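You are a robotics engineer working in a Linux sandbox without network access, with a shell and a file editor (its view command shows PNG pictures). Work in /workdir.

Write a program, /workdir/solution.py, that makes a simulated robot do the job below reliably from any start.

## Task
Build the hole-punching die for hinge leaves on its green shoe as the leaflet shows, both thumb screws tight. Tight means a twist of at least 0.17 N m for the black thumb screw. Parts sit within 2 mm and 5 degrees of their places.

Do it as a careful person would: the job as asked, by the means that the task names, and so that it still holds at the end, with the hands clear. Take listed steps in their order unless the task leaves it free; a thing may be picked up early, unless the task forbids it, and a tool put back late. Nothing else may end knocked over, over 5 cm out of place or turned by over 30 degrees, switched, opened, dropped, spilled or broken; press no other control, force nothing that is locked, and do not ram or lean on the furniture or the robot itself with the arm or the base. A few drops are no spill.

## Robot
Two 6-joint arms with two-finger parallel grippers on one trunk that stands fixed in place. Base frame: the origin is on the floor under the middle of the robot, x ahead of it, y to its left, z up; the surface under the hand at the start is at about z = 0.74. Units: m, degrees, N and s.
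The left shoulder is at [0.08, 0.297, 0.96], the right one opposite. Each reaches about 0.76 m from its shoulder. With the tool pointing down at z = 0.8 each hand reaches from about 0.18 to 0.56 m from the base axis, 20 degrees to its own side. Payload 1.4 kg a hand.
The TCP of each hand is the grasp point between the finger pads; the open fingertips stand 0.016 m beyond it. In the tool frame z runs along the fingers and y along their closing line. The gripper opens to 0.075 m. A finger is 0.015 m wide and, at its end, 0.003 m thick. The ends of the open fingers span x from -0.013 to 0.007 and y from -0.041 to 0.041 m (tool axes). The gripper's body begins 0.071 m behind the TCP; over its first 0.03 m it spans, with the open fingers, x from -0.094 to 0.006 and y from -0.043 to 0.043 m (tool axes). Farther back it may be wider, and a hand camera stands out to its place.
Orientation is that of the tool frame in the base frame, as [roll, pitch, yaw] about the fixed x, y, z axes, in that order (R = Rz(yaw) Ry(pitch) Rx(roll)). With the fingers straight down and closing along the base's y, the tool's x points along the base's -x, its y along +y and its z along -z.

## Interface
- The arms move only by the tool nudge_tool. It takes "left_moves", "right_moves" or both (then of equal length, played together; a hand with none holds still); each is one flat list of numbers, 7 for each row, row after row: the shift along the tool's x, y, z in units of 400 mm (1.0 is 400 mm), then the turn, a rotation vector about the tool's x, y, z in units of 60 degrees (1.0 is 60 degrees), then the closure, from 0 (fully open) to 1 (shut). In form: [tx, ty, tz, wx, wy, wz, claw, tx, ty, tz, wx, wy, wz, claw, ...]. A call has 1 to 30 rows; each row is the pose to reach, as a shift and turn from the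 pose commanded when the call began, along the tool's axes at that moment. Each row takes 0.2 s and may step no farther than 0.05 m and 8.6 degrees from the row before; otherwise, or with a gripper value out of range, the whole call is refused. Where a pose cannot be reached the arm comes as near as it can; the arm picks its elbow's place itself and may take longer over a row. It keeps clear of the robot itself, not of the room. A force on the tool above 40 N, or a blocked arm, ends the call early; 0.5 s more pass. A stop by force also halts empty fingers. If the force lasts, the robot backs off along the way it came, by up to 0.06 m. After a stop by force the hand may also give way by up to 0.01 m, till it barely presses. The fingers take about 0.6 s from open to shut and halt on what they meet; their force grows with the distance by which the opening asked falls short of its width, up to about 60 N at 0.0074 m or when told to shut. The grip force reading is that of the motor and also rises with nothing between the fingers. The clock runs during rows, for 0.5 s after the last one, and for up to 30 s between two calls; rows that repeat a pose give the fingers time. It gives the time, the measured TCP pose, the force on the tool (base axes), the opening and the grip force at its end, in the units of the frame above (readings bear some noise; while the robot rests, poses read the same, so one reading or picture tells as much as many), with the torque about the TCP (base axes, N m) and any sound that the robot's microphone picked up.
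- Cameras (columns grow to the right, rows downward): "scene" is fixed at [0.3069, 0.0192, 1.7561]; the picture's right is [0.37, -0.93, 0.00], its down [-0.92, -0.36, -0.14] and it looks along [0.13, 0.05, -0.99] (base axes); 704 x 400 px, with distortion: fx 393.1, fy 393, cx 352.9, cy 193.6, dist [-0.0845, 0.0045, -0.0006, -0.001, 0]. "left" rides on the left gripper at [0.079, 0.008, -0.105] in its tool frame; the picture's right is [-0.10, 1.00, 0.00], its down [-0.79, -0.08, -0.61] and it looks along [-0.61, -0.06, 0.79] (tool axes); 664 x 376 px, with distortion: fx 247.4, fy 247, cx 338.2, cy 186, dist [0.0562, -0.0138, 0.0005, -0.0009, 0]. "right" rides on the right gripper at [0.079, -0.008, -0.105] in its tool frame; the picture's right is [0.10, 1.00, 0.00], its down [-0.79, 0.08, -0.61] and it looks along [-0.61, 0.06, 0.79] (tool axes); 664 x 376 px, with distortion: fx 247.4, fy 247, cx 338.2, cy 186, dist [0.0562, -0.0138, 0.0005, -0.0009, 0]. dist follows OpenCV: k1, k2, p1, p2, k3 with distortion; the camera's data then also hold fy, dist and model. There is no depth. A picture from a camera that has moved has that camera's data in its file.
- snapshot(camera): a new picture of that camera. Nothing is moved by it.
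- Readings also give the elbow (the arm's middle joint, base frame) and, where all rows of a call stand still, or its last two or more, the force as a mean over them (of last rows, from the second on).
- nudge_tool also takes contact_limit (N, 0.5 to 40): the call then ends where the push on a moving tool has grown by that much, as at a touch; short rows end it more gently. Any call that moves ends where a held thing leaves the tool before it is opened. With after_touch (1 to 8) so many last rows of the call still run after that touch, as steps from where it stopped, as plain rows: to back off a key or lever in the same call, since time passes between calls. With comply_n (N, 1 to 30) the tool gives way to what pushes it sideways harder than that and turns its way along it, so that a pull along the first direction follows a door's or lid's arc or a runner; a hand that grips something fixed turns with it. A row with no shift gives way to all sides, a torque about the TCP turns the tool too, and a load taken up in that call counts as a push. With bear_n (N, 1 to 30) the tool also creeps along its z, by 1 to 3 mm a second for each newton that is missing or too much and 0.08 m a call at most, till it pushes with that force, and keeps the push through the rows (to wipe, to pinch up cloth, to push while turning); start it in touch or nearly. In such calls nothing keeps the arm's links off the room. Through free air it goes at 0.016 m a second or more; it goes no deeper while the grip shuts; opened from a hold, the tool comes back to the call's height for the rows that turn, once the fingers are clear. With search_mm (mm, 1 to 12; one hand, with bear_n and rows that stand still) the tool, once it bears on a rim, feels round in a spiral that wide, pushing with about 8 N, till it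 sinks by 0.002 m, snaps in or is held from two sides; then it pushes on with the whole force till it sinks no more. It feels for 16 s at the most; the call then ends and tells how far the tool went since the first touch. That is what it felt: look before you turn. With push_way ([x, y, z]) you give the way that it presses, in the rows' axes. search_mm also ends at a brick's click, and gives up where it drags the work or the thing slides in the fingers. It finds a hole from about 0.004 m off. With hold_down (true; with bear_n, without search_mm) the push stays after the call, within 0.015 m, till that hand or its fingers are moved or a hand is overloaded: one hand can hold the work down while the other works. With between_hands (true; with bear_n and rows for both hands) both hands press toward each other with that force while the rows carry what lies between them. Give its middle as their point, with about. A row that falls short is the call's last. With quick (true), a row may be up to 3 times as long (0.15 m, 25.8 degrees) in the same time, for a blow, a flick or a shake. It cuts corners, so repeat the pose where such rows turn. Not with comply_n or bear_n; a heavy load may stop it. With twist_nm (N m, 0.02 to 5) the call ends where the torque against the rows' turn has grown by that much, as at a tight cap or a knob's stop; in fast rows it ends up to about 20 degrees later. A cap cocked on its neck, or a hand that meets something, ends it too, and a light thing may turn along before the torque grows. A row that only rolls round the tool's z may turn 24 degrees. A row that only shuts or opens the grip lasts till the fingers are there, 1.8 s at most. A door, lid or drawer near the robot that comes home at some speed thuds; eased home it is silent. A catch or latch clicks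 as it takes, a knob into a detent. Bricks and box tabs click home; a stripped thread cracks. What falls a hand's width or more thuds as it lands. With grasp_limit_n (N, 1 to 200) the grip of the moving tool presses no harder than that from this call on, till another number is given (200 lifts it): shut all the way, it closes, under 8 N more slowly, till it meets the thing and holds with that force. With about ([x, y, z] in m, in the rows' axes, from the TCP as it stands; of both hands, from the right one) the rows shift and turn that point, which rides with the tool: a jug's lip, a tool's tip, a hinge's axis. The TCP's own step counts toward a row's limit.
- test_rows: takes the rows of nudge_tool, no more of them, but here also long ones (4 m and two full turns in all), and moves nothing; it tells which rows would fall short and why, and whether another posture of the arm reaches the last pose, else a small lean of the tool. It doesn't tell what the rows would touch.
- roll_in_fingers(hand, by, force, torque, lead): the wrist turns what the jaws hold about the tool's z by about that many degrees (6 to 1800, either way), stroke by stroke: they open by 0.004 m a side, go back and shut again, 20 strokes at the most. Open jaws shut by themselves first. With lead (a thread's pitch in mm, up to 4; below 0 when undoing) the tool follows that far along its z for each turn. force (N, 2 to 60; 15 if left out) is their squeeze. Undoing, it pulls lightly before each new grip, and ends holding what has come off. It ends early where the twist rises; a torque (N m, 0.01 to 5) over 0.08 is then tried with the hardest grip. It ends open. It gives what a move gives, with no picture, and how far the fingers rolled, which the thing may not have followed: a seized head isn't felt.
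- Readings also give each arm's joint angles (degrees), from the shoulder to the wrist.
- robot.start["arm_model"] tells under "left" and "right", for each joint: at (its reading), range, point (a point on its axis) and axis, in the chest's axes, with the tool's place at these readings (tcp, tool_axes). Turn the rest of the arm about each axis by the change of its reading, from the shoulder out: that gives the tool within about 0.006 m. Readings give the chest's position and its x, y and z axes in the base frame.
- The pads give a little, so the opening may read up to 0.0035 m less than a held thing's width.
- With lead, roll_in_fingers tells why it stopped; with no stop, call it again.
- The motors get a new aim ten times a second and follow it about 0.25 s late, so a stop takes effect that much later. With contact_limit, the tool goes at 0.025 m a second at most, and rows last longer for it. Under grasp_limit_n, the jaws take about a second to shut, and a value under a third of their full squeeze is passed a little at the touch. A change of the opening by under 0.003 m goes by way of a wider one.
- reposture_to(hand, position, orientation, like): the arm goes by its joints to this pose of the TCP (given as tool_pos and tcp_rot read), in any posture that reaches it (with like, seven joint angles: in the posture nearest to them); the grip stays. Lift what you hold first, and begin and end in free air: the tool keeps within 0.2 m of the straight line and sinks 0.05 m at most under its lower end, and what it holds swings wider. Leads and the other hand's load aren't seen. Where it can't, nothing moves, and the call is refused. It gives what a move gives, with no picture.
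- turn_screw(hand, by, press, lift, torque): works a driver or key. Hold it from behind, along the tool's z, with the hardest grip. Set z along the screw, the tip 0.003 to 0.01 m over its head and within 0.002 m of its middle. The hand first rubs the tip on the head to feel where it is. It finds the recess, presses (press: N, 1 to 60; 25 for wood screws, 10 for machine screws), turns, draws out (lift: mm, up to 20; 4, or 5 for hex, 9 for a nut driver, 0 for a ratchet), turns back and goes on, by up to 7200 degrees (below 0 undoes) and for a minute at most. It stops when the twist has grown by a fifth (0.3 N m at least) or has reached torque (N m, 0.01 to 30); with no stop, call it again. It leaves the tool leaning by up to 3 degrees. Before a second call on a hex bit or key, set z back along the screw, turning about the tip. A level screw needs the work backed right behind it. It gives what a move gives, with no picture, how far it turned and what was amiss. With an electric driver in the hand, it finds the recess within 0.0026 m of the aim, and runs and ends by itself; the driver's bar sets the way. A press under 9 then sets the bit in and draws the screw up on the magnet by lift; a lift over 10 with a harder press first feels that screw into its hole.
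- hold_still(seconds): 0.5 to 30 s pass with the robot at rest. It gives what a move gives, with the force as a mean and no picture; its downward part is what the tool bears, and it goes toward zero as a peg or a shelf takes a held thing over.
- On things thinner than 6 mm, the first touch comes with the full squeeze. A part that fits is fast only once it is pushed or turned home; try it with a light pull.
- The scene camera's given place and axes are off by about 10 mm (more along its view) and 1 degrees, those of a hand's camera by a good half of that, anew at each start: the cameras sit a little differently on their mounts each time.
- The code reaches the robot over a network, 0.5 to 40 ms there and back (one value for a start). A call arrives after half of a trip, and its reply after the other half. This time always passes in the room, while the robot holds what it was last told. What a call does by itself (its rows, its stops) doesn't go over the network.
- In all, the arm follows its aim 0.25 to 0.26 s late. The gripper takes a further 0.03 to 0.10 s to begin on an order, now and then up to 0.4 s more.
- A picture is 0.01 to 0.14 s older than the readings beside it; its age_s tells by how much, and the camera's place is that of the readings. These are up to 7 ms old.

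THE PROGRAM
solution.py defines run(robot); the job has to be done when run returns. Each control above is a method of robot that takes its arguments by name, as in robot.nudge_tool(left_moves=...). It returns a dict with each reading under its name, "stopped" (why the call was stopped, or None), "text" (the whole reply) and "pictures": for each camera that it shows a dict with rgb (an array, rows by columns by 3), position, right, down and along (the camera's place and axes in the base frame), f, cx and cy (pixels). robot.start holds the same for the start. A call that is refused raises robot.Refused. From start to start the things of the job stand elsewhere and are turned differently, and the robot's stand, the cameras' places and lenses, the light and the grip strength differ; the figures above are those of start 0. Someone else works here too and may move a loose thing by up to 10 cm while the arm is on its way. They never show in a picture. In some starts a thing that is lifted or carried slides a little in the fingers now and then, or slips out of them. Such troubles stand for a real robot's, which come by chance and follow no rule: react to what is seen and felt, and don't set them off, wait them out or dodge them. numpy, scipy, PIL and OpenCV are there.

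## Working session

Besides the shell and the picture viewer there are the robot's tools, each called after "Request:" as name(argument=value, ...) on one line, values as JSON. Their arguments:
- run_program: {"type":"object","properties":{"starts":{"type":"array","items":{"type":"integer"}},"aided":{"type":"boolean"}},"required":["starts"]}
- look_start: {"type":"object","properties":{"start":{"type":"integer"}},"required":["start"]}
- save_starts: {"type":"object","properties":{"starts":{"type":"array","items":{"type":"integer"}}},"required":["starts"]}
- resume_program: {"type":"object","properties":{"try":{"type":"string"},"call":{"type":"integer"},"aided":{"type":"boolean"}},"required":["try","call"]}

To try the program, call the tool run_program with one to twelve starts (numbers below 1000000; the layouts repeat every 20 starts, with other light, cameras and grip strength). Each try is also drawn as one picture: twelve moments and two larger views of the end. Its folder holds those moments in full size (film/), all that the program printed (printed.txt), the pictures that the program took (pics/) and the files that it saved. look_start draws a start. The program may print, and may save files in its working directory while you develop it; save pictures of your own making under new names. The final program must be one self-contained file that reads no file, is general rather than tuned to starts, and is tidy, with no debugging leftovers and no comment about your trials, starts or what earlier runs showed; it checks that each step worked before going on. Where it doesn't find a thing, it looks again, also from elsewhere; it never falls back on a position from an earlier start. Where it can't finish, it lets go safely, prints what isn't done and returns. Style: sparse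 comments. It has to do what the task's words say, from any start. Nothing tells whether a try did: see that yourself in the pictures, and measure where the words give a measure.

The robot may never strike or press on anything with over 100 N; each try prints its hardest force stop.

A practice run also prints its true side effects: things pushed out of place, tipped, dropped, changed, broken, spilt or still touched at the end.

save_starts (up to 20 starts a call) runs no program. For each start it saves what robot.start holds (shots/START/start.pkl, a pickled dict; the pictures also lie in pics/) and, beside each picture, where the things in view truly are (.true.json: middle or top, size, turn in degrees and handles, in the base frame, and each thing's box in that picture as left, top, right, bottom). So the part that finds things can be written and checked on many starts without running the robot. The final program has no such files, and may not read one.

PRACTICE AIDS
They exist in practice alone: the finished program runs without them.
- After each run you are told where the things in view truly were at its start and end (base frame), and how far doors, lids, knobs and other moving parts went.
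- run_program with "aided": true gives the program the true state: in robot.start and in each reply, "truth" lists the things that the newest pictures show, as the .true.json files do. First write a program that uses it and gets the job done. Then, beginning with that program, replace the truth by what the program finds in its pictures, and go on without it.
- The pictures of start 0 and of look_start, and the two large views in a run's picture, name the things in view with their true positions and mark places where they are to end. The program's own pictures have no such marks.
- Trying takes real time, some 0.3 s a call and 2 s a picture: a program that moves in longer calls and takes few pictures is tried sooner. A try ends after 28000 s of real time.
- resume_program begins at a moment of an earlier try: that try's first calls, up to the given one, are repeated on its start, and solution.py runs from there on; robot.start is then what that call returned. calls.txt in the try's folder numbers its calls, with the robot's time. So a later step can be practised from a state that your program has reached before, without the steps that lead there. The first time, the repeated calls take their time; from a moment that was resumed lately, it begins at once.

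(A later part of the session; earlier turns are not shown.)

```bash
cd /workdir && cat src/f_job.py
```

```text
# ---------------------------------------------------------------- the job

# Kind, its places along the shoe (mm), the height of its foot there (mm), and the kind that guides it in.
STEPS = [('dowel', (46, -46), -17, 'shoe'), ('die plate', (0,), 0, 'dowel'), ('bush', (0, 26, -26), 0, 'die plate'),
         ('pillar', (72, -72), -17, 'shoe'), ('spring', (72, -72), 0, 'pillar'), ('punch plate', (0,), 46, 'pillar'),
         ('punch', (0, 26, -26), 23.3, 'punch plate'), ('top plate', (0,), 56, 'pillar'), ('screw', (46, -46), 56, 'top plate')]
# Poses of the left hand (point, heading, tilt); the right hand's are their mirror images.
PARK = ((.27, .40, .98), 10, 0)
SURVEY = [((.27, .37, .95), 5, -12), ((.46, .38, .93), 0, 0), ((.41, .20, .95), 40, 0), ((.45, .12, .93), -20, 0),
          ((.36, .22, .95), -60, 0), ((.30, .10, .95), -20, -12)]
PATCHES = corners((.66, .27, .47), (.42, .21, 0, -.21, -.42), (TABLE,))
LIKED_SPOTS = [(.36, 0), (.4, .18), (.4, -.18), (.3, .32), (.3, -.32)]
SEEN = .3
HOP = 10
LIFT = .03
SCREW_HOME = 51 * MM
STROKE = 6
TIGHT = .28


def mirrored(arm, pose, shift=0):
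    point, heading, tilt = pose
    return (np.array(point) + shift) * [1, arm.side, 1], tool_axes(heading * arm.side, tilt)


def hover_of(body):
    return .02 if body.shape.round else .028


class Place:
    """Where a part can rest: on a point of a base, to which it sinks from the top of its guides."""

    def __init__(self, base, point, turn=EYE, guides=()):
        self.base, self.point, self.turn, self.guides = base, np.array(point), turn, guides

    def home(self):
        return self.base.point(*self.point), self.base.R @ self.turn

    def tops(self):
        p = self.home()[0]
        return np.array([g.point(z=g.shape.height) if g.shape.round else g.point(*self.point[:2], g.shape.height)
                         for g in self.guides] or [p])

    def entry(self):
        tops = self.tops()
        if len(tops) == 2:
            return np.r_[tops[:, :2].mean(0), tops[:, 2].max()], yawed(wrap(bearing(tops[0] - tops[1]) - 90, 180))
        return tops[0], self.home()[1]

    def station(self, body):
        p, R = self.home()
        return Station(body, p, R, self.entry()[0][2] - p[2] + hover_of(body), False, bool(self.guides))

    def admit(self, body):
        """Counts a part as seated if it is seen to be home."""
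        miss = body.p - self.home()[0]
        if norm(miss[:2]) < 3 * MM + .02 * self.point[2] and miss[2] < 2 * MM:
            body.tie(self.base, self.point, [1.2, 1.2, .3 + max(-miss[2] / MM - 2, 0)], 1)
            body.seat = self
        return body.seat is self

    def offset(self, body):
        """Shift and yaw of a part from the entry."""
        (p, R, _), (top, turn) = body.pose(), self.entry()
        return np.r_[(p - top)[:2], wrap(bearing(R[:, 0]) - bearing(turn[:, 0]), 180) * DEG * (not body.shape.round)]


def table_stands(body, turns):
    """Clear spots of the table, well within reach, for a part that is turned in each of these ways."""
    shape, shoe = body.shape, body.world.all('shoe')[0]
    relief = Relief(body.world.lying(but=body))
    spots = corners(np.arange(.26, .6, .02), np.arange(-.36, .37, .02), (TABLE,))
    spine = np.outer(np.linspace(-.5, .5, 9), EYE[1]) * (0 if shape.round else shape.length)
    margin = .025 + (shape.reach if shape.round else shape.width / 2)
    places = []
    for R in turns:
        free = spots[relief.height(spots[:, None] + spine @ R.T, margin).max(1) < TABLE + MM]
        for k in sorted({norm(free[:, :2] - liked, axis=1).argmin() for liked in LIKED_SPOTS if len(free)}):
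            places.append(Place(shoe, (free[k] + shape.resting(R) - shoe.p) @ shoe.R, R))
    return places


def stands_for(body):
    """Places where a part can be put down for a while: on the tray, in the rack or on the table."""
    world, shape = body.world, body.shape
    relief = Relief(world.lying(but=body))
    rack, tray = (world.all(kind)[0] for kind in ('rack', 'tray'))
    if shape.round:
        places = [Place(rack, hole, guides=[rack]) for hole in holes_for(shape)]
        turns = [EYE] if shape.even and shape.radius > shape.height / 5 else []
        if lean(body.pose()[1][:, 2]) > 30 or body.holder:
            turns += list(shape.laid(Relief([]), np.zeros((8, 3)), np.arange(0, 360, 45))[1])
    else:
        places, turns = [Place(tray, (x * MM, 0, 0)) for x in range(-80, 81, 20)], yawed([0, 45, 90, 135])
    free = [s for s in places if relief.height(placed(shape.lines[:, :3], *s.home()), .012).max() < s.base.p[2] + 3 * MM]
    return free + table_stands(body, turns)


class Hunt:
    """Guesses at how far a hole lies from where it is seen (shift and yaw). Each miss rules some of them out."""

    def __init__(self, random, span):
        self.span = span
        self.guesses = random.normal(size=(450, 3)) * [.7 * MM, .7 * MM, .35 * DEG * (span > 0)]
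        self.guesses[::3] *= 2.4
        self.weights = np.ones(450)
        self.aim = np.zeros(3)

    def distance(self, a, b):
        d = abs(a - b)
        return np.hypot(d[..., 0] + self.span * d[..., 2], d[..., 1])

    def chance(self, offset):
        return np.exp(-(self.distance(offset[..., None, :], self.guesses) / MM) ** 3)

    def missed(self, offset):
        self.weights *= 1 - .8 * self.chance(offset)
        self.aim = self.guesses[(self.chance(self.guesses) @ self.weights).argmax()]


def carrying(body, p, R, like):
    """The tool pose near the orientation like that brings the held body to a pose."""
    if body.shape.round:
        turn = rot(swing(like @ body.R[:, 2], R[:, 2])) @ like
    else:
        turn = R @ yawed(180 * ((like @ body.R)[:, 1] @ R[:, 1] < 0)) @ body.R.T
    return p - turn @ body.p, turn


class Job:
    def __init__(self, robot):
        self.robot, self.world = robot, World()
        self.arms = [Arm(robot, self.world, name) for name in ('left', 'right')]
        self.grasps = {kind: (Grasps.of_round if SHAPES[kind].round else Grasps.of_plate)(SHAPES[kind]) for kind, *_ in STEPS}
        self.shoe = None
        self.traces, self.leads, self.patches = [], [], list(PATCHES)
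        self.centred = False
        self.setbacks, self.detours, self.patience = 0, 0, 40

    def other(self, arm):
        return self.arms[arm is self.arms[0]]

    # Going about

    def relief(self, floor=.04):
        return Relief(self.world.lying(), floor=TABLE + floor)

    def regain(self, arm):
        """Lifts an arm whose commanded pose is not known, and gives it a known one."""
        if arm.adrift:
            if self.gap(arm, [arm.state.q]) < ARM_GAP:
                self.back_off(min(self.arms, key=lambda one: (bool(one.held), -one.tool()[0][2]))
                              if self.setbacks % 3 else arm)
            p, R, _ = arm.tool()
            top = raised(arm, self.relief(), p, R)
            if top[2] > p[2] + .005:
                arm.follow(arm.line((top, R, .015)), 0)
            arm.reposture(arm.rest(arm.state.q))

    def back_off(self, arm):
        """Takes a hand a little way from the other arm, as far as the things leave it room."""
        p, R, _ = arm.tool()
        shifts = .04 * corners((-1, 0, 1), (-1, 0, 1), (0, 1))
        free = np.all([depth_in(self.relief(), placed(outer_points(arm), p + t * shifts, R), 6 * MM) < 0 for t in (.3, .6, 1)], 0)
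        shifts = shifts[free & (joint_room(arm.angles(p + shifts, np.tile(R, (len(shifts), 1, 1)))) > 2)]
        if len(shifts):
            best = max(shifts, key=lambda shift: self.gap(arm, [arm.angles(p + shift, R)]))
            arm.follow(arm.line((p + best, R, .015)), 0)

    def route(self, arm, p, R):
        relief, (p0, R0, _) = self.relief(), arm.tool()
        gap = .025 + .1 * (arm.held.shape.reach if arm.held else 0)
        top = raised(arm, relief, p0, R0, gap)
        start, goal = (way_out(arm, relief, top, R0), R0), (raised(arm, relief, p, R, gap), R)
        path = arm.line((top, R0, .02), (*start, .01)) + crossing(arm, relief, start, goal, gap)
        return path + arm.line((p, R, .02), state=arm.joints_for(*goal))

    def gap(self, arm, path):
        other = self.other(arm)
        return gap_between(spheres_along(arm, path), spheres_along(other, [other.state.q])).min()

    def travel(self, arm, p, R, onward=()):
        """Takes a hand over the things to a pose, with the other arm out of its way there and onward."""
        self.regain(arm)
        path = self.route(arm, p, R)
        if self.gap(arm, path + list(onward)) < ARM_GAP:
            self.park(self.other(arm))
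        arm.follow(path, 2)

    def park(self, arm):
        self.regain(arm)
        arm.follow(self.route(arm, *mirrored(arm, PARK)), 0)

    def rise(self, arm):
        p, R, _ = arm.tool()
        arm.follow(arm.line((raised(arm, self.relief(), p, R), R, .012)), 2)

    def lower(self, arm, p, R):
        """Brings a hand straight down to a pose, anew while it ends too far off."""
        trim = np.zeros(6)
        for slack in np.array([0, 0, .3, .6, 1, 1.5]) * MM:
            trim = trim + .5 * arm.follow(arm.approach(p, R), 2, trim).clip(-.6, .6)
            miss = arm.tool()[0] - p
            dev('print', '   lower', miss / MM)  # DEV
            if norm(miss[:2]) < 2 * MM + slack and -2 * MM - slack < miss[2] < 1.2 * MM + slack:
                return
        self.rise(arm)
        raise Trouble('the hand does not get down to the part')

    # Seeing

    def look(self, arms, focus=None):
        """Takes in a picture from each of these hands. Returns the best share seen of the focus, which is fitted last."""
        views = [arm.look() for arm in arms]
        for view in views:
            self.world.fit([view], [b for b in self.world.bodies if b is not focus])
        if focus:
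            self.world.fit(views, [focus])
        dev('views', views, focus)  # DEV
        return max(view.share(focus) for view in views)

    def sweep(self, shift):
        """Pictures of the whole table from both hands."""
        views = []
        for arm in self.arms:
            own = []
            for pose in SURVEY:
                arm.follow(between([arm.state.q, arm.joints_for(*mirrored(arm, pose, shift)).q], 6.5), 2)
                own.append(arm.look())
            arm.follow(between([arm.state.q, arm.joints_for(*mirrored(arm, PARK)).q], 6.5), 0)
            arm.calibrate_mount(own)
            views += own
        return sorted(views, key=lambda view: -colour_match('shoe', view.image.values()[:int(view.gripper_row):4, ::4]).sum())

    def survey(self):
        for arm in self.arms:
            arm.reposture(arm.joints_for(*mirrored(arm, PARK)).q)
        for shift in ((0, 0, 0), (-.03, .04, .03), (-.01, -.03, .05)):
            views = self.sweep(np.array(shift))
            if self.find_fixture('shoe', views, np.arange(-30, 31, 6)):
                yaw = bearing(self.world.all('shoe')[0].R[:, 0])
                if all([self.find_fixture(kind, views, yaws) for kind, yaws in
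                        (('rack', [yaw]), ('tray', [yaw]), ('leaflet', np.arange(-28, 29, 4)))]):
                    break
        else:
            raise Trouble('the shoe, the rack, the tray and the leaflet are not all to be seen')
        self.shoe = self.world.all('shoe')[0]
        self.find_parts(Search(self.world, views), SURE)
        if {'dowel', 'pillar'} & set(self.missing()):
            self.traces.append(self.world.all('rack')[0].p)
        self.seek()

    def find_fixture(self, kind, views, yaws):
        """The shoe, which sets the frame, is first sought in single views, as the arms' errors are not yet known."""
        first = kind == 'shoe'
        for chosen in [[view] for view in views[:3]] if first else [views]:
            found = [] if self.world.all(kind) else Search(self.world, chosen).fixture(kind, yaws)
            dev('print', kind, [f[0] for f in found[:2]])  # DEV
            if found and found[0][0] > .15:
                p, R = found[0][2:]
                clearness = lambda view: Search(self.world, [view]).edges(kind, p[None], R[None], 4)[0]
                ordered = chosen + [v for v in views if v not in chosen] if first else sorted(views, key=clearness)[::-1]
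                self.world.add(kind, p, R, *(([25, 25, .01], [.01, .01, 3]) if first else ([3.5, 3.5, .3], [.3, .3, .5])))
                self.refit(ordered)
        return bool(self.world.all(kind))

    def refit(self, views):
        for view in views:
            view.arm.wander(np.full(6, 10.))
            self.world.fit([view], self.world.bodies)
        for arm in self.arms:
            arm.wander(np.full(6, 10.))

    def missing(self):
        return [kind for kind, places, *_ in STEPS for _ in places[len(self.world.all(kind)):]]

    def find_parts(self, search, sure):
        """Adds the missing parts that a search finds. Faint finds are noted for a closer look."""
        known = len(self.world.bodies)
        search.parts(self.missing(), sure)
        self.leads += search.leads
        if len(self.world.bodies) > known:
            self.refit(search.views)
        for body in self.world.bodies[known:][::-1]:
            dev('print', ' found', body, body.certainty(search.views))  # DEV
            if self.world.has_room(body.shape, body.middle(), body):
                self.settle(body)
            else:
                self.world.bodies.remove(body)
        dev('views', search.views, None)  # DEV

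    def seek(self, kind=None, least=FAIR):
        """Looks from nearby for the missing parts, or for one of a kind: where any was lost or glimpsed, then all over."""
        for _ in range(2 * len(PATCHES)):
            wanted = [k for k in self.missing() if kind in (k, None)]
            leads = [(value, k, at) for value, k, at in self.leads if value > least and k in wanted and self.world.has_room(SHAPES[k], at)]
            if not wanted or not (self.traces or leads or self.patches):
                break
            if self.traces:
                self.examine(self.traces.pop(0), 4, .145, SURE)
            elif leads:
                _, glimpsed, middle = max(leads, key=lambda lead: lead[0])
                self.leads = [lead for lead in self.leads if norm(lead[2] - middle) > .03]
                self.examine(middle, 3, .07, least + .05)
                self.world.doubts.append((glimpsed, middle))
            else:
                self.examine(self.patches.pop(0), 2, .145, SURE)
        self.traces.clear()

    def examine(self, middle, count, half, sure):
        dev('print', 'SEEK', self.missing(), middle, count)  # DEV
        views = self.peer(middle, count)
        self.world.all('rack')[0].loosen([1, 1, 0], 0)
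        self.refit(views)
        self.find_parts(Search(self.world, views, middle, (half, half), count > 2), sure)

    def peer(self, target, count):
        """Pictures of a patch from several sides."""
        options = [(arm, *option) for arm in self.arms for option in zip(*vantages(arm, self.relief(.08), target, 55, .26)[:4])]
< truncated lines 322-616 >
... arm.ease()
        return end, twist

    def sight_screw(self, arm, screw):
        for scale in (1, 3):
            self.stir(scale)
            screw.loosen([0, 0, .6 * scale], 0)
            if self.look([arm], screw) > SEEN:
                return
        self.rise(arm)
        raise self.lose(screw)

    def stray(self, screw):
        """How far the top plate holds a screw from its place."""
        return (self.world.all('top plate')[0].point(*screw.seat.point[:2], .014) - screw.seat.home()[0]) * [1, 1, 0]

    def centre(self):
        """Tightening twists the plates in the play of the pillars. Checks them, and pushes them back by a screw's head."""
        plate = self.world.all('top plate')[0]
        views = self.peer(plate.middle(), 3)
        self.stir(2)
        self.refit(views)
        dev('views', views, None)  # DEV
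        dev('print', 'CENTRE', [self.stray(s) / MM for s in self.world.all('screw')], plate.certainty(views))  # DEV
        if plate.certainty(views) < FAIR:
            raise Trouble('the top plate is not to be seen')
        screw = max(self.world.all('screw'), key=lambda screw: norm(self.stray(screw)))
        self.centred = norm(self.stray(screw)) < (1.1 + .12 * min(self.detours + self.setbacks, 7)) * MM
        if not self.centred:
            self.detours += 1
            self.nudge(screw, unit(self.stray(screw)))

    def nudge(self, screw, way):
        """Sets the open hand off to one side of a screw and closes it step by step, so that one finger pushes."""
        grasps, offset = self.grasps['screw'], 10 * MM
        grasps = Grasps(grasps.p, grasps.R, grasps.cost, bearing(way) + np.array([90, 270]))
        station = Station(screw, screw.p - offset * way, EYE, .02, True)
        station.gaps = (offset + 5 * MM,) * 2
        cost = self.shaken(station.costs(grasps)) + grasps.cost[:, None]
        a, i, j = np.unravel_index(cost.argmin(), cost.shape)
        if cost.min() >= NO_WAY:
            raise Trouble('the hands find no way to push the plates')
        arm, opening = self.arms[a], screw.shape.width + 2 * station.gaps[0]
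        pose = lambda: (screw.p - offset * way + grasps.spins[j] @ grasps.p[i], grasps.spins[j] @ grasps.R[i])
        arm.set_opening(opening)
        self.travel(arm, pose()[0] + .02 * UP, pose()[1], [arm.joints_for(*pose()).q])
        self.sight_screw(arm, screw)
        self.lower(arm, *pose())
        touch = 2 * (screw.middle() - arm.tool()[0]) @ way + screw.shape.width
        for closed in np.arange(touch - 2 * MM, screw.shape.width, -2.4 * MM):
            arm.grip(closed, 15)
            arm.grip(opening)
            self.sight_screw(arm, screw)
            dev('print', '   nudged', (touch - closed) / 2 / MM, [self.stray(s) / MM for s in self.world.all('screw')])  # DEV
            if self.stray(screw) @ way < .6 * MM:
                break
        self.rise(arm)

    # Planning

    def shaken(self, cost):
        """After setbacks, chance has a say, so that another way is tried."""
        return cost + self.world.random.random(cost.shape) * min(self.setbacks + self.detours // 3, 3) * 1.5

    def attitude(self, arm, place):
        """The best orientation of the tool for leaving the held part at a place."""
        grasps = Grasps.in_hand(arm.held)
        cost = self.shaken(place.station(arm.held).costs(grasps)[self.arms.index(arm), 0])
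        p, R = (x[0] for x in grasps.at(*place.home()))
        for k in np.argsort(cost)[:12]:
            if cost[k] < NO_WAY and arm.allows([arm.joints_for(p[k], R[k]).q]):
                return R[k]
        raise Trouble(f'the hand finds no way to put the {arm.held.kind} down')

    def leaving(self, body, place, grasps, wanted=True):
        """Cost by arm and grasp of leaving a part at a place."""
        return place.station(body).costs(grasps, wanted).min(2) + grasps.cost

    def ways_on(self, body, seat, grasps, wanted=True):
        """Each stand with the cost by arm and grasp of leaving the part there, and the cost of what then remains to do."""
        anew = self.grasps[body.kind]
        onward = self.leaving(body, seat, anew) if seat else np.where(anew.cost < 8, 0, NO_WAY)[None]
        good = onward.min(0) < min(onward.min() + 12, NO_WAY)
        for stand in stands_for(body):
            there = self.leaving(body, stand, grasps, wanted)
            if there.min() < NO_WAY:
                yield stand, there, HOP + (Station(body, *stand.home(), LIFT, True).costs(anew, good).min(2) + onward).min()

    def choose_top(self, body, seat):
        """Takes that end of a lying part for its top by which it is easier to bring to the seat."""
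        grasps, costs = self.grasps[body.kind], []
        onward = np.minimum(self.leaving(body, seat, grasps) if seat else NO_WAY, 2 * HOP + grasps.cost)
        for _ in range(2):
            body.reverse()
            costs.append((Station(body, body.p, body.R, LIFT, True).costs(grasps).min(2) + onward).min())
        if self.shaken(np.array(costs)).argmin() == 0:
            body.reverse()

    def fetch(self, bodies, seat):
        """Takes up the part that is easiest to bring to the seat, by way of a stand if need be. Returns the hand or None."""
        grasps = self.grasps[bodies[0].kind]
        for body in bodies:
            if body.shape.round and body.shape.even and abs(body.R[2, 2]) < .7:
                self.choose_top(body, seat)
        taking = np.array([Station(body, body.p, body.R, LIFT, True).costs(grasps) for body in bodies])
        onward = np.array([self.leaving(body, seat, grasps) if seat else np.full(taking.shape[1:3], NO_WAY) for body in bodies])
        cost = taking + onward[..., None]
        for k, body in enumerate(bodies):
            if taking[k].min() + HOP + 6 < min(cost.min(), NO_WAY):
                for _, there, remaining in self.ways_on(body, seat, grasps, taking[k].min((0, 2)) < NO_WAY):
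                    cost[k] = np.minimum(cost[k], taking[k] + there[..., None] + remaining)
        if self.setbacks > 1:
            cost = np.minimum(cost, taking + NO_WAY / 4)
        cost += self.shaken(np.zeros((len(bodies), 2, 1, cost.shape[3]))) + self.shaken(np.zeros((cost.shape[2], 1))) / 2
        for _ in range(30):
            k, a, i, j = np.unravel_index(cost.argmin(), cost.shape)
            if cost.min() >= NO_WAY:
                break
            body, arm, grasp = bodies[k], self.arms[a], (grasps.spins[j] @ grasps.p[i], grasps.spins[j] @ grasps.R[i])
            self.regain(arm)
            if arm.allows([arm.joints_for(body.point(*grasp[0]), body.R @ grasp[1]).q]):
                dev('print', 'TAKE', body, 'arm', a, 'cost', cost.min(), taking[k, a, i, j], 'tilt', lean(-(body.R @ grasp[1])[:, 2]))  # DEV
                self.take(body, arm, grasp)
                return arm
            cost[k, a, abs(grasps.R - grasps.R[i]).max((1, 2)) < .01, j] = NO_WAY
        return None

    def deliver(self, arm, seat):
        """Brings the held part to the seat, or to a stand from which that is easier."""
        body, grasps, a = arm.held, Grasps.in_hand(arm.held), self.arms.index(arm)
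        best = self.leaving(body, seat, grasps)[a, 0] + 8 * body.misses if seat else NO_WAY, seat
        if best[0] > HOP + 6:
            for stand, there, remaining in self.ways_on(body, seat, grasps):
                best = min(best, (self.shaken(there)[a, 0] + remaining, stand), key=lambda way: way[0])
        dev('print', ' PUT cost', best[0], best[1] is seat or best[1].home()[0], body)  # DEV
        if best[0] < NO_WAY and body.misses < 5:
            (self.seat if best[1] is seat else self.put_down)(arm, best[1])
        elif body.misses:
            self.drop_off(arm)
        else:
            self.rise(arm)
            self.sight_load(arm, [arm], 3, 8)
            raise Trouble(f'there is no place for the {body.kind} as it is held')

    def drop_off(self, arm):
        """Lays the held part on a clear spot of the table, as flat as the way it hangs in the fingers allows."""
        body, points = arm.held, outer_points(arm)
        relief = Relief(self.world.lying())
        x, y, heading, tilt = (a.ravel() for a in np.meshgrid(np.arange(.26, .5, .03), arm.side * np.arange(0, .37, .03),
                                                              np.arange(-90, 91, 30), (-30, -15, 0, 20, 40)))
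        R = tool_axes(heading, tilt)
        p = np.c_[x, y, TABLE - (R[:, 2] @ points.T).min(1)]
        upright, fall = (R @ body.R)[:, 2, 2], (p + R @ body.p)[:, 2] + body.shape.lowest(R @ body.R) - TABLE
        cost = depth_in(relief, placed(points, p, R), .02) * 1000 + posture_cost(arm, p, R, .03) + 300 * fall
        k = (cost + 20 * (abs(upright) if body.shape.round else 1 - upright)).argmin()
        self.travel(arm, raised(arm, relief, p[k], R[k], .025), R[k])
        self.set_down(arm)

    def set_down(self, arm):
        """Lowers the held part onto whatever is under it, and lets go."""
        body, (p, R, _) = arm.held, arm.tool()
        depth = depth_in(Relief(self.world.lying()), placed(outer_points(arm), p, R), 0)
        arm.bear(arm.line((p + min(depth - 3 * MM, 0) * UP, R, 6 * MM)))
        arm.ease()
        self.let_go(arm)
        self.lose(body)

    def loose(self, kind=None):
        return [b for b in self.world.lying() if kind in (b.kind, None) and b.kind not in FIXTURES and not b.seat]

    def move_aside(self, bodies):
        """Takes the first of these parts that can be had to a stand. Tells whether one could."""
        for body in bodies:
            spot = body.middle()
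            arm = self.fetch([body], None)
            if arm:
                self.traces.append(spot)
                self.deliver(arm, None)
                return True
        return False

    def free(self, bodies):
        """Looks anew at parts that cannot be taken, and the next time moves aside what hems them in."""
        gap = lambda other: min(solid.distance((b.middle() - other.p) @ other.R) for b in bodies for solid in other.shape.solids)
        if not (self.setbacks and self.move_aside(sorted([b for b in self.loose() if b not in bodies and gap(b) < .05], key=gap))):
            for body in bodies:
                self.review(body)
                self.settle(body)
            raise Trouble('it cannot be reached')

    def uncover(self, kind):
        """For a part that is not to be seen: lifts a plate that may cover it, else follows the faintest leads."""
        room = lambda b: -depth_in(Relief(self.world.lying(but=b)), placed(b.shape.lines[b.shape.lines[:, 2] == 0, :3], b.p, b.R)[:, None], 0).min()
        if not self.move_aside([b for b in self.loose() if not b.shape.round and room(b) > 15 * MM]):
            self.seek(kind, LIKELY - .05)
            if not self.loose(kind):
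                self.patches, self.setbacks = list(PATCHES + self.world.random.normal(size=3) * [.03, .05, 0]), self.setbacks + 2
                raise Trouble('it is not to be seen')

    def review(self, body):
        """Looks at a part anew from several sides."""
        views = self.peer(body.middle(), 3)
        body.loosen(2, 3)
        self.refit(views)
        dev('views', views, None)  # DEV
        dev('print', '   review', body, body.certainty(views))  # DEV
        if body.certainty(views) < FAIR:
            raise self.lose(body)

    def advance(self):
        """Does the next move of the job."""
        if not self.open_seats():
            slack = [screw for screw in self.world.all('screw') if not screw.tight]
            return self.tighten(slack[0]) if slack else self.centre()
        kind, y, height, guide = self.open_seats()[0]
        guides = [g for g in self.world.all(guide) if not (SHAPES[kind].round and g.shape.round) or g.seat.point[1] == y * MM]
        seat = Place(self.shoe, np.array([0, y, height]) * MM, guides=guides)
        for arm in self.arms:
            if arm.held:
                self.check_load(arm)
                self.regain(arm)
                return self.deliver(arm, seat if arm.held.kind == kind else None)
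        if self.has_dropped_in(kind, seat):
            return self.traces.clear()
        if self.traces or not self.loose(kind):
            self.seek(kind)
        bodies = self.loose(kind)
        on_shoe = [b for b in bodies if b.middle()[2] > SHOE_TOP and (abs(b.p - self.shoe.p)[:2] < [.04, .098]).all()]
        if not bodies:
            self.uncover(kind)
        elif not self.fetch(on_shoe or bodies, seat):
            self.free(on_shoe or bodies)

    def open_seats(self):
        """The kinds, heights, guides and places of the parts that are not yet in, in the leaflet's order."""
        filled = {(b.kind, round(b.seat.point[1] / MM)) for b in self.world.bodies if b.seat}
        return [(kind, y, height, guide) for kind, places, height, guide in STEPS for y in places if (kind, y) not in filled]

    def undone(self):
        slack = [f'tightening the screw at {b.seat.point[1] / MM:.0f} mm' for b in self.world.all('screw') if b.seat and not b.tight]
        return [f'the {kind} at {y} mm' for kind, y, *_ in self.open_seats()] + slack + ['centring the plates'] * (not self.centred)

    def build(self):
        self.survey()
        dev('checkpoint', self, 'survey')  # DEV
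        while self.undone():
            before, self.setbacks, self.detours = self.undone(), 0, 0
            for _ in range(24):
                try:
                    self.advance()
                except (Trouble, self.robot.Refused, ValueError) as trouble:
                    dev('print', 'TROUBLE', type(trouble).__name__[:4] * (type(trouble) is not Trouble), trouble)  # DEV
                    self.setbacks += 1
                    self.patience -= 1
                    for arm in self.arms:
                        if arm.held:
                            arm.held.misses += 1
                    if self.setbacks > 9 or not self.patience:
                        raise Trouble(str(trouble))
                if self.undone() != before:
                    dev('checkpoint', self, before[0][4:].replace('tening the ', ''))  # DEV
                    break
            else:
                raise Trouble('moving it about does not help')

    def retire(self):
        """Puts down what is still held, and takes the hands away."""
        for arm in self.arms:
            for step in (self.check_load, lambda arm: self.deliver(arm, None), self.drop_off, self.set_down, self.park):
                try:
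                    if arm.held or step == self.park:
                        step(arm)
                except (Trouble, self.robot.Refused, ValueError) as trouble:
                    print(f'The {arm.name} hand: {trouble}.')


def run(robot):
    job = Job(robot)
    try:
        job.build()
        print('The die is built and both screws are tight.')
    except (Trouble, robot.Refused) as trouble:
        print(f'Stopped: {trouble}. Not done: {", ".join(job.undone())}.')
    finally:
        job.retire()
```

```bash
cd /workdir && sed -n 318,622p src/f_job.py
```

```text
    def peer(self, target, count):
        """Pictures of a patch from several sides."""
        options = [(arm, *option) for arm in self.arms for option in zip(*vantages(arm, self.relief(.08), target, 55, .26)[:4])]
        ways = np.array([unit(eye - target) for *_, eye, _ in options])
        cost = np.array([cost + 2 * (1 - in_sight(self.world, eye, target[None] + .02 * UP, [])) if cost < 5 else cost + 2
                         for *_, eye, cost in options])
        views = []
        for _ in range(min(3 * count, len(options))):
            k = cost.argmin()
            arm, p, R = options[k][:3]
            cost += 4 * np.exp(8 * (ways @ ways[k] - 1))
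            if len(views) < count and arm.allows([arm.joints_for(p, R).q]):
                self.travel(arm, p, R)
                views.append(arm.look())
        return views

    def settle(self, body):
        """Takes in that a round part stands in the rack, or stands or lies on what is under it."""
        shape = body.shape
        if not shape.round:
            return
        for rack in self.world.all('rack'):
            for hole in holes_for(shape):
                if lean(body.R[:, 2]) < 20 and norm((rack.point(*hole) - body.p) * [1, 1, .3]) < 6 * MM:
                    body.loosen([.5, .5, 8], .5)
                    return body.tie(rack, hole, [.8, .8, .2], 4)
        middle, angle = body.middle(), lean(body.R[:, 2])
        under = Relief([b for b in self.world.lying() if not b.shape.round], middle, (.06, .06), MM)
        if abs(angle - 90) < 45:
            p, R = (x[0] for x in shape.laid(under, middle[None], bearing(body.R[None, :, 2])))
            height, rest = (p + R @ shape.centre)[2], lean(R[:, 2])
            near = abs(angle - rest) < 16 and -12 * MM < middle[2] - height < 5 * MM
        else:
            height, rest = under.height(middle) + shape.height / 2, 180 * (angle > 90)
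            near = abs(angle - rest) < 9 and abs(middle[2] - height) < 4 * MM
        if near:
            body.loosen([.5, .5, 2], 2)
            body.rest_at(height, rest)

    def watch(self, worker, targets, path):
        """Brings the other hand to where its camera sees the work from the side. Tells whether there is such a place."""
        arm, target = self.other(worker), targets.mean(0)
        self.regain(arm)
        p, R, eyes, cost, centres = vantages(arm, self.relief(), target, 30, .15)
        own, now = worker.camera()[0] - target, arm.camera()
        across = lambda eye: 3 * (unit(eye - target) @ unit(own)) ** 2
        hands = worker.solids(State(path[-1], worker.state.lag, worker.state.opening, np.zeros(3)))
        sight = lambda eye: in_sight(self.world, eye, targets, hands)
        C = (target - now[0]) @ now[1]
        if (norm(C) < .27 and abs(C[0]) < .8 * C[2] and -.6 < C[1] / C[2] < 0 and across(now[0]) < 1.3
                and self.gap(worker, path) > ARM_GAP and sight(now[0]) > .75 and not self.setbacks):
            return True
        cost = self.shaken(cost + across(eyes) + NO_WAY * (gap_between(centres, spheres_along(worker, path)) < ARM_GAP + .01))
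        best = [k for k in np.argsort(cost)[:40 * len(targets) // 6] if cost[k] < NO_WAY]
        for k in sorted(best, key=lambda k: cost[k] + 6 * (1 - sight(eyes[k])))[:6]:
            try:
                route = self.route(arm, p[k], R[k])
            except Trouble:
                continue
            if self.gap(arm, route) > ARM_GAP and arm.allows(route[-1:]):
                arm.follow(route, 2)
                return True
        return False

    # Taking

    def take(self, body, arm, grasp):
        """Picks up a part with the tool at the given pose in the part's frame."""
        pose = lambda: (body.point(*grasp[0]), body.R @ grasp[1])
        p, R = pose()
        opening = Station(body, body.p, body.R, 0, True).opening(p, R)
        arm.set_opening(opening)
        self.travel(arm, raised(arm, self.relief(), p, R), R, [arm.joints_for(p, R).q])
        body.loosen([1.5, 1.5, .1], [.1, .1, 1])
        if 0 <= self.look([arm], body) < SEEN and not self.world.doubted(body.kind, body.middle()):
            raise self.lose(body)
        self.lower(arm, *pose())
        self.look([arm], body)
        arm.grip(0, GRIP if body.shape.round else 60)
        dev('print', '   grip', arm.state.opening / MM)  # DEV
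        if not arm.spans(body):
            arm.grip(max(opening, arm.state.opening + 6 * MM))
            self.rise(arm)
            raise self.lose(body)
        body.pass_to(arm)
        arm.held, body.misses = body, 0
        body.centre_in_hand()
        self.rise(arm)
        self.sight_load(arm, [arm], 1, 3)

    def lose(self, body):
        self.traces.append(body.middle() * [1, 1, 0] + (TABLE + .01) * UP)
        self.patches = sorted(PATCHES, key=lambda patch: norm(patch - self.traces[-1]))
        self.world.doubt(body)
        return Trouble(f'the {body.kind} is not where it should be')

    def check_load(self, arm):
        body = arm.held
        if not arm.spans(body):
            body.pass_to(None)
            arm.held = None
            raise self.lose(body)

    # Putting

    def sight_load(self, arm, eyes, shift, turn):
        """Finds how the part lies in the fingers, allowing for more and more of a slide."""
        self.check_load(arm)
        for scale in (1, 3):
            arm.held.loosen([shift * scale, .1, shift * scale], [.2, turn * scale, .2])
            if self.look(eyes, arm.held) > SEEN + .1:
                return

    def put(self, arm, place):
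        """Sets the held part into a place and lets go. Returns the hands that see it."""
        body = arm.held
        for _ in range(2):
            like = self.attitude(arm, place)
            top, turn = place.entry()
            hover = carrying(body, top + hover_of(body) * UP, turn, like)
            down, up = carrying(body, *place.home(), like), (raised(arm, self.relief(), *hover), hover[1])
            onward = [arm.joints_for(*pose).q for pose in (up, down, hover)]
            self.travel(arm, *hover, onward)
            ring = circle(0, 0, 0, .008, 6)[:, :3] + 2 * MM * UP
            eyes = [arm] + [self.other(arm)] * self.watch(arm, (place.tops()[:, None] + ring).reshape(-1, 3), onward)
            self.sight_load(arm, eyes, len(eyes), 2 * len(eyes))
            if norm(carrying(body, *place.home(), like)[0] - down[0]) < 5 * MM:
                break
        if place.guides:
            self.insert(arm, place, like, eyes)
        else:
            arm.bear(arm.approach(*carrying(body, top - 2.5 * MM * UP, turn, like)))
            arm.ease()
        self.check_load(arm)
        self.let_go(arm)
        return eyes

    def insert(self, arm, place, like, eyes):
        """Lowers the held part onto its guides again and again till it goes in, and pushes it home."""
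        body, tops = arm.held, place.tops()
        hunt, strays = Hunt(self.world.random, norm(tops[0] - tops[-1]) / 2), 0
        for _ in range(16):
            (top, turn), aim = place.entry(), hunt.aim + arm.trim * [1, 1, not body.shape.round]
            pose = lambda p, up: carrying(body, p + aim * [1, 1, 0] + up * UP, rot(aim * UP) @ turn, like)
            depth = lambda: top[2] - body.point()[2]
            arm.bear(arm.approach(*pose(top, -2.5 * MM)))
            landed, blocked, pushed = place.offset(body), depth() < -3 * MM, False
            dev('print', '   landed', landed / [MM, MM, DEG], depth() / MM, 'aim', hunt.aim / [MM, MM, DEG], 'trim', arm.trim / [MM, MM, DEG])  # DEV
            if not blocked:
                arm.learn_trim(hunt.aim - landed)
            if blocked or hunt.distance(landed, hunt.aim) > 4 * MM:
                strays += 1
                if strays > 3:
                    break
            elif hunt.distance(landed, hunt.aim) > 1.8 * MM and depth() < 3.5 * MM:
                continue
            else:
                arm.press(4 if body.shape.round else 2.5)
                dev('print', '   pressed', place.offset(body) / [MM, MM, DEG], depth() / MM, arm.felt)  # DEV
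                if not body.shape.round and depth() < 3.5 * MM:
                    arm.sway(4)
                    dev('print', '   swayed', place.offset(body) / [MM, MM, DEG], depth() / MM, arm.felt)  # DEV
                pushed = depth() > 3.5 * MM
                if pushed:
                    arm.bear(arm.line((*pose(place.home()[0], -3 * MM), 5 * MM)), 1.5)
                    arm.press(7)
                    dev('print', '   pushed', (body.point() - place.home()[0]) / MM, arm.felt)  # DEV
                elif body.shape.round and abs(depth()) < 2.5 * MM:
                    body.touch(place.guides[0], top[2] - .4 * MM)
            arm.ease()
            self.stir()
            self.sight_load(arm, eyes, .5, 1.5)
            dev('print', '   seen', place.offset(body) / [MM, MM, DEG], depth() / MM)  # DEV
            way = (top - place.home()[0])[2]
            if pushed and depth() > min(.75 * way, way - 5 * MM):
                return
            hunt.missed(place.offset(body))
        self.rise(arm)
        raise Trouble(f'the {body.kind} does not go in')

    def stir(self, scale=1):
        """Allows for the play of the parts that are in, which grows with their height."""
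        for body in self.world.bodies:
            if body.seat:
                play = scale * (.15 + 10 * max(body.seat.point[2], 0))
                turn = scale * np.array([.4, .4, 0] if body.shape.round else [.1, .1, .3])
                body.loosen([play, play, .1], turn)
                body.tie(self.shoe, body.seat.point, [4 * play, 4 * play, 9], 2 * scale)

    def let_go(self, arm):
        body = arm.held
        opening = Station(body, *body.pose()[:2], 0, False).opening(*arm.tool()[:2])
        body.pass_to(None)
        arm.held = None
        arm.grip(opening)
        self.rise(arm)

    def seat(self, arm, place):
        body = arm.held
        eyes = self.put(arm, place)
        if not body.shape.round and body.R[:, 1] @ self.shoe.R[:, 1] < 0:
            body.R = body.R @ yawed(180)
        self.stir()
        body.loosen(4, 4)
        body.tie(place.base, place.point, [1.2, 1.2, 2], 1.5)
        share = self.look(eyes, body)
        dev('print', '   left at', (body.p - place.home()[0]) / MM, lean(body.R[:, 2]))  # DEV
        if share < SEEN or not place.admit(body):
            self.review(body)
            if not place.admit(body):
                raise Trouble(f'the {body.kind} is not home')

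    def has_dropped_in(self, kind, place):
        """Looks whether a part that was lost near its place sits in it after all."""
        home = place.home()
        if kind not in self.missing() or not any(norm((trace - home[0])[:2]) < .04 for trace in self.traces):
            return False
        views = self.peer(home[0] + SHAPES[kind].height * UP, 3)
        self.stir()
        self.refit(views)
        body = self.world.add(kind, *place.home(), [1.5, 1.5, 2.5], 1.5)
        self.refit(views)
        dev('print', 'DROPPED IN?', body, body.certainty(views))  # DEV
        dev('views', views, None)  # DEV
        if body.certainty(views) < SURE or not place.admit(body):
            self.world.bodies.remove(body)
        return body.seat is not None

    def put_down(self, arm, place):
        body = arm.held
        eyes = self.put(arm, place)
        self.detours += 1
        body.loosen(2, 3)
        if self.look(eyes, body) < SEEN + .1 or abs(body.R[2, 2]) < .7:
            self.review(body)
        self.settle(body)

    # Tightening

    def swing_about(self, screw):
        """The hand, its grasp of a screw, and the spins through which it can turn it clockwise."""
        grasps, home = self.grasps['screw'], self.shoe.point(*screw.seat.point[:2], SCREW_HOME)
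        cost = self.shaken(Station(screw, home, EYE, .02, True).costs(grasps)) + grasps.cost[:, None]
        options = []
        for span in (12, 9, 6, 3):
            worst = np.max([np.roll(cost, -k, 2) for k in range(span + 1)], 0)
            options += [(worst.flat[k] + 60 / span, span, *np.unravel_index(k, worst.shape)) for k in np.argsort(worst, None)[:5]]
        for cost, span, a, i, j in sorted(options):
            arm, spins = self.arms[a], np.linspace(j + span, j, 2 * span + 1) * 10
            grasp = [(turn @ grasps.p[i], turn @ grasps.R[i]) for turn in yawed(spins)]
            self.regain(arm)
            if cost < NO_WAY and arm.allows([arm.joints_for(home + p, R).q for p, R in grasp[::span]]):
                dev('print', 'SWING', a, cost, span, lean(-grasps.R[i][:, 2]))  # DEV
                return arm, grasp
        raise Trouble('the hands find no way to turn the screw')

    def tighten(self, screw):
        """Turns a screw stroke by stroke till the fingers slip on it at a twist that is high enough."""
        arm, grasp = self.swing_about(screw)
        poses = lambda: [(np.r_[screw.seat.home()[0][:2], screw.p[2]] + p, R, .05) for p, R in grasp]
        opening, (p, R, _) = screw.shape.width + 14 * MM, poses()[0]
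        arm.set_opening(opening)
        self.travel(arm, p + .02 * UP, R, [arm.joints_for(*pose[:2]).q for pose in poses()[::3]])
        self.sight_screw(arm, screw)
        self.lower(arm, *poses()[0][:2])
        idle = []
        for end in range(STROKE + 1, len(grasp) + 1, STROKE):
            arm.bear(arm.line(*poses()[end - STROKE:end]))
            idle.append(arm.twist)
        twists = [0]
        for _ in range(480 // len(grasp)):
            arm.follow(arm.line(*poses()[end - 1::-1]), 2)
            self.sight_screw(arm, screw)
            try:
                arm.grip(0, min(32 + 10 * sum(t > .4 * TIGHT for t in twists[:-1]), 60))
                end, twist = self.stroke(arm, screw, poses(), idle)
            finally:
                arm.grip(opening)
            twists.append(twist)
            if min(twists[-2:]) > TIGHT:
                break
        self.rise(arm)
        self.sight_screw(arm, screw)
        screw.tight = min(twists[-2:]) > TIGHT and screw.p[2] - self.shoe.p[2] < SCREW_HOME + 2 * MM
        if not screw.tight:
            raise Trouble('the screw does not come tight')

    def stroke(self, arm, screw, poses, idle):
        """Turns the gripped screw a little at a time, so that the fingers slip only briefly. Returns where it ends, and the twist."""
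        if not arm.spans(screw):
            raise Trouble('the fingers missed the screw')
        for end, friction in zip(range(STROKE + 1, len(poses) + 1, STROKE), idle):
            arm.bear(arm.line(*poses[end - STROKE:end]), 3)
            twist = arm.twist - friction
            dev('print', '   stroke', (screw.p - self.shoe.p) @ self.shoe.R / MM, twist, arm.felt)  # DEV
            if twist > TIGHT:
                break
        arm.ease()
        return end, twist

    def sight_screw(self, arm, screw):
        for scale in (1, 3):
            self.stir(scale)
            screw.loosen([0, 0, .6 * scale], 0)
```

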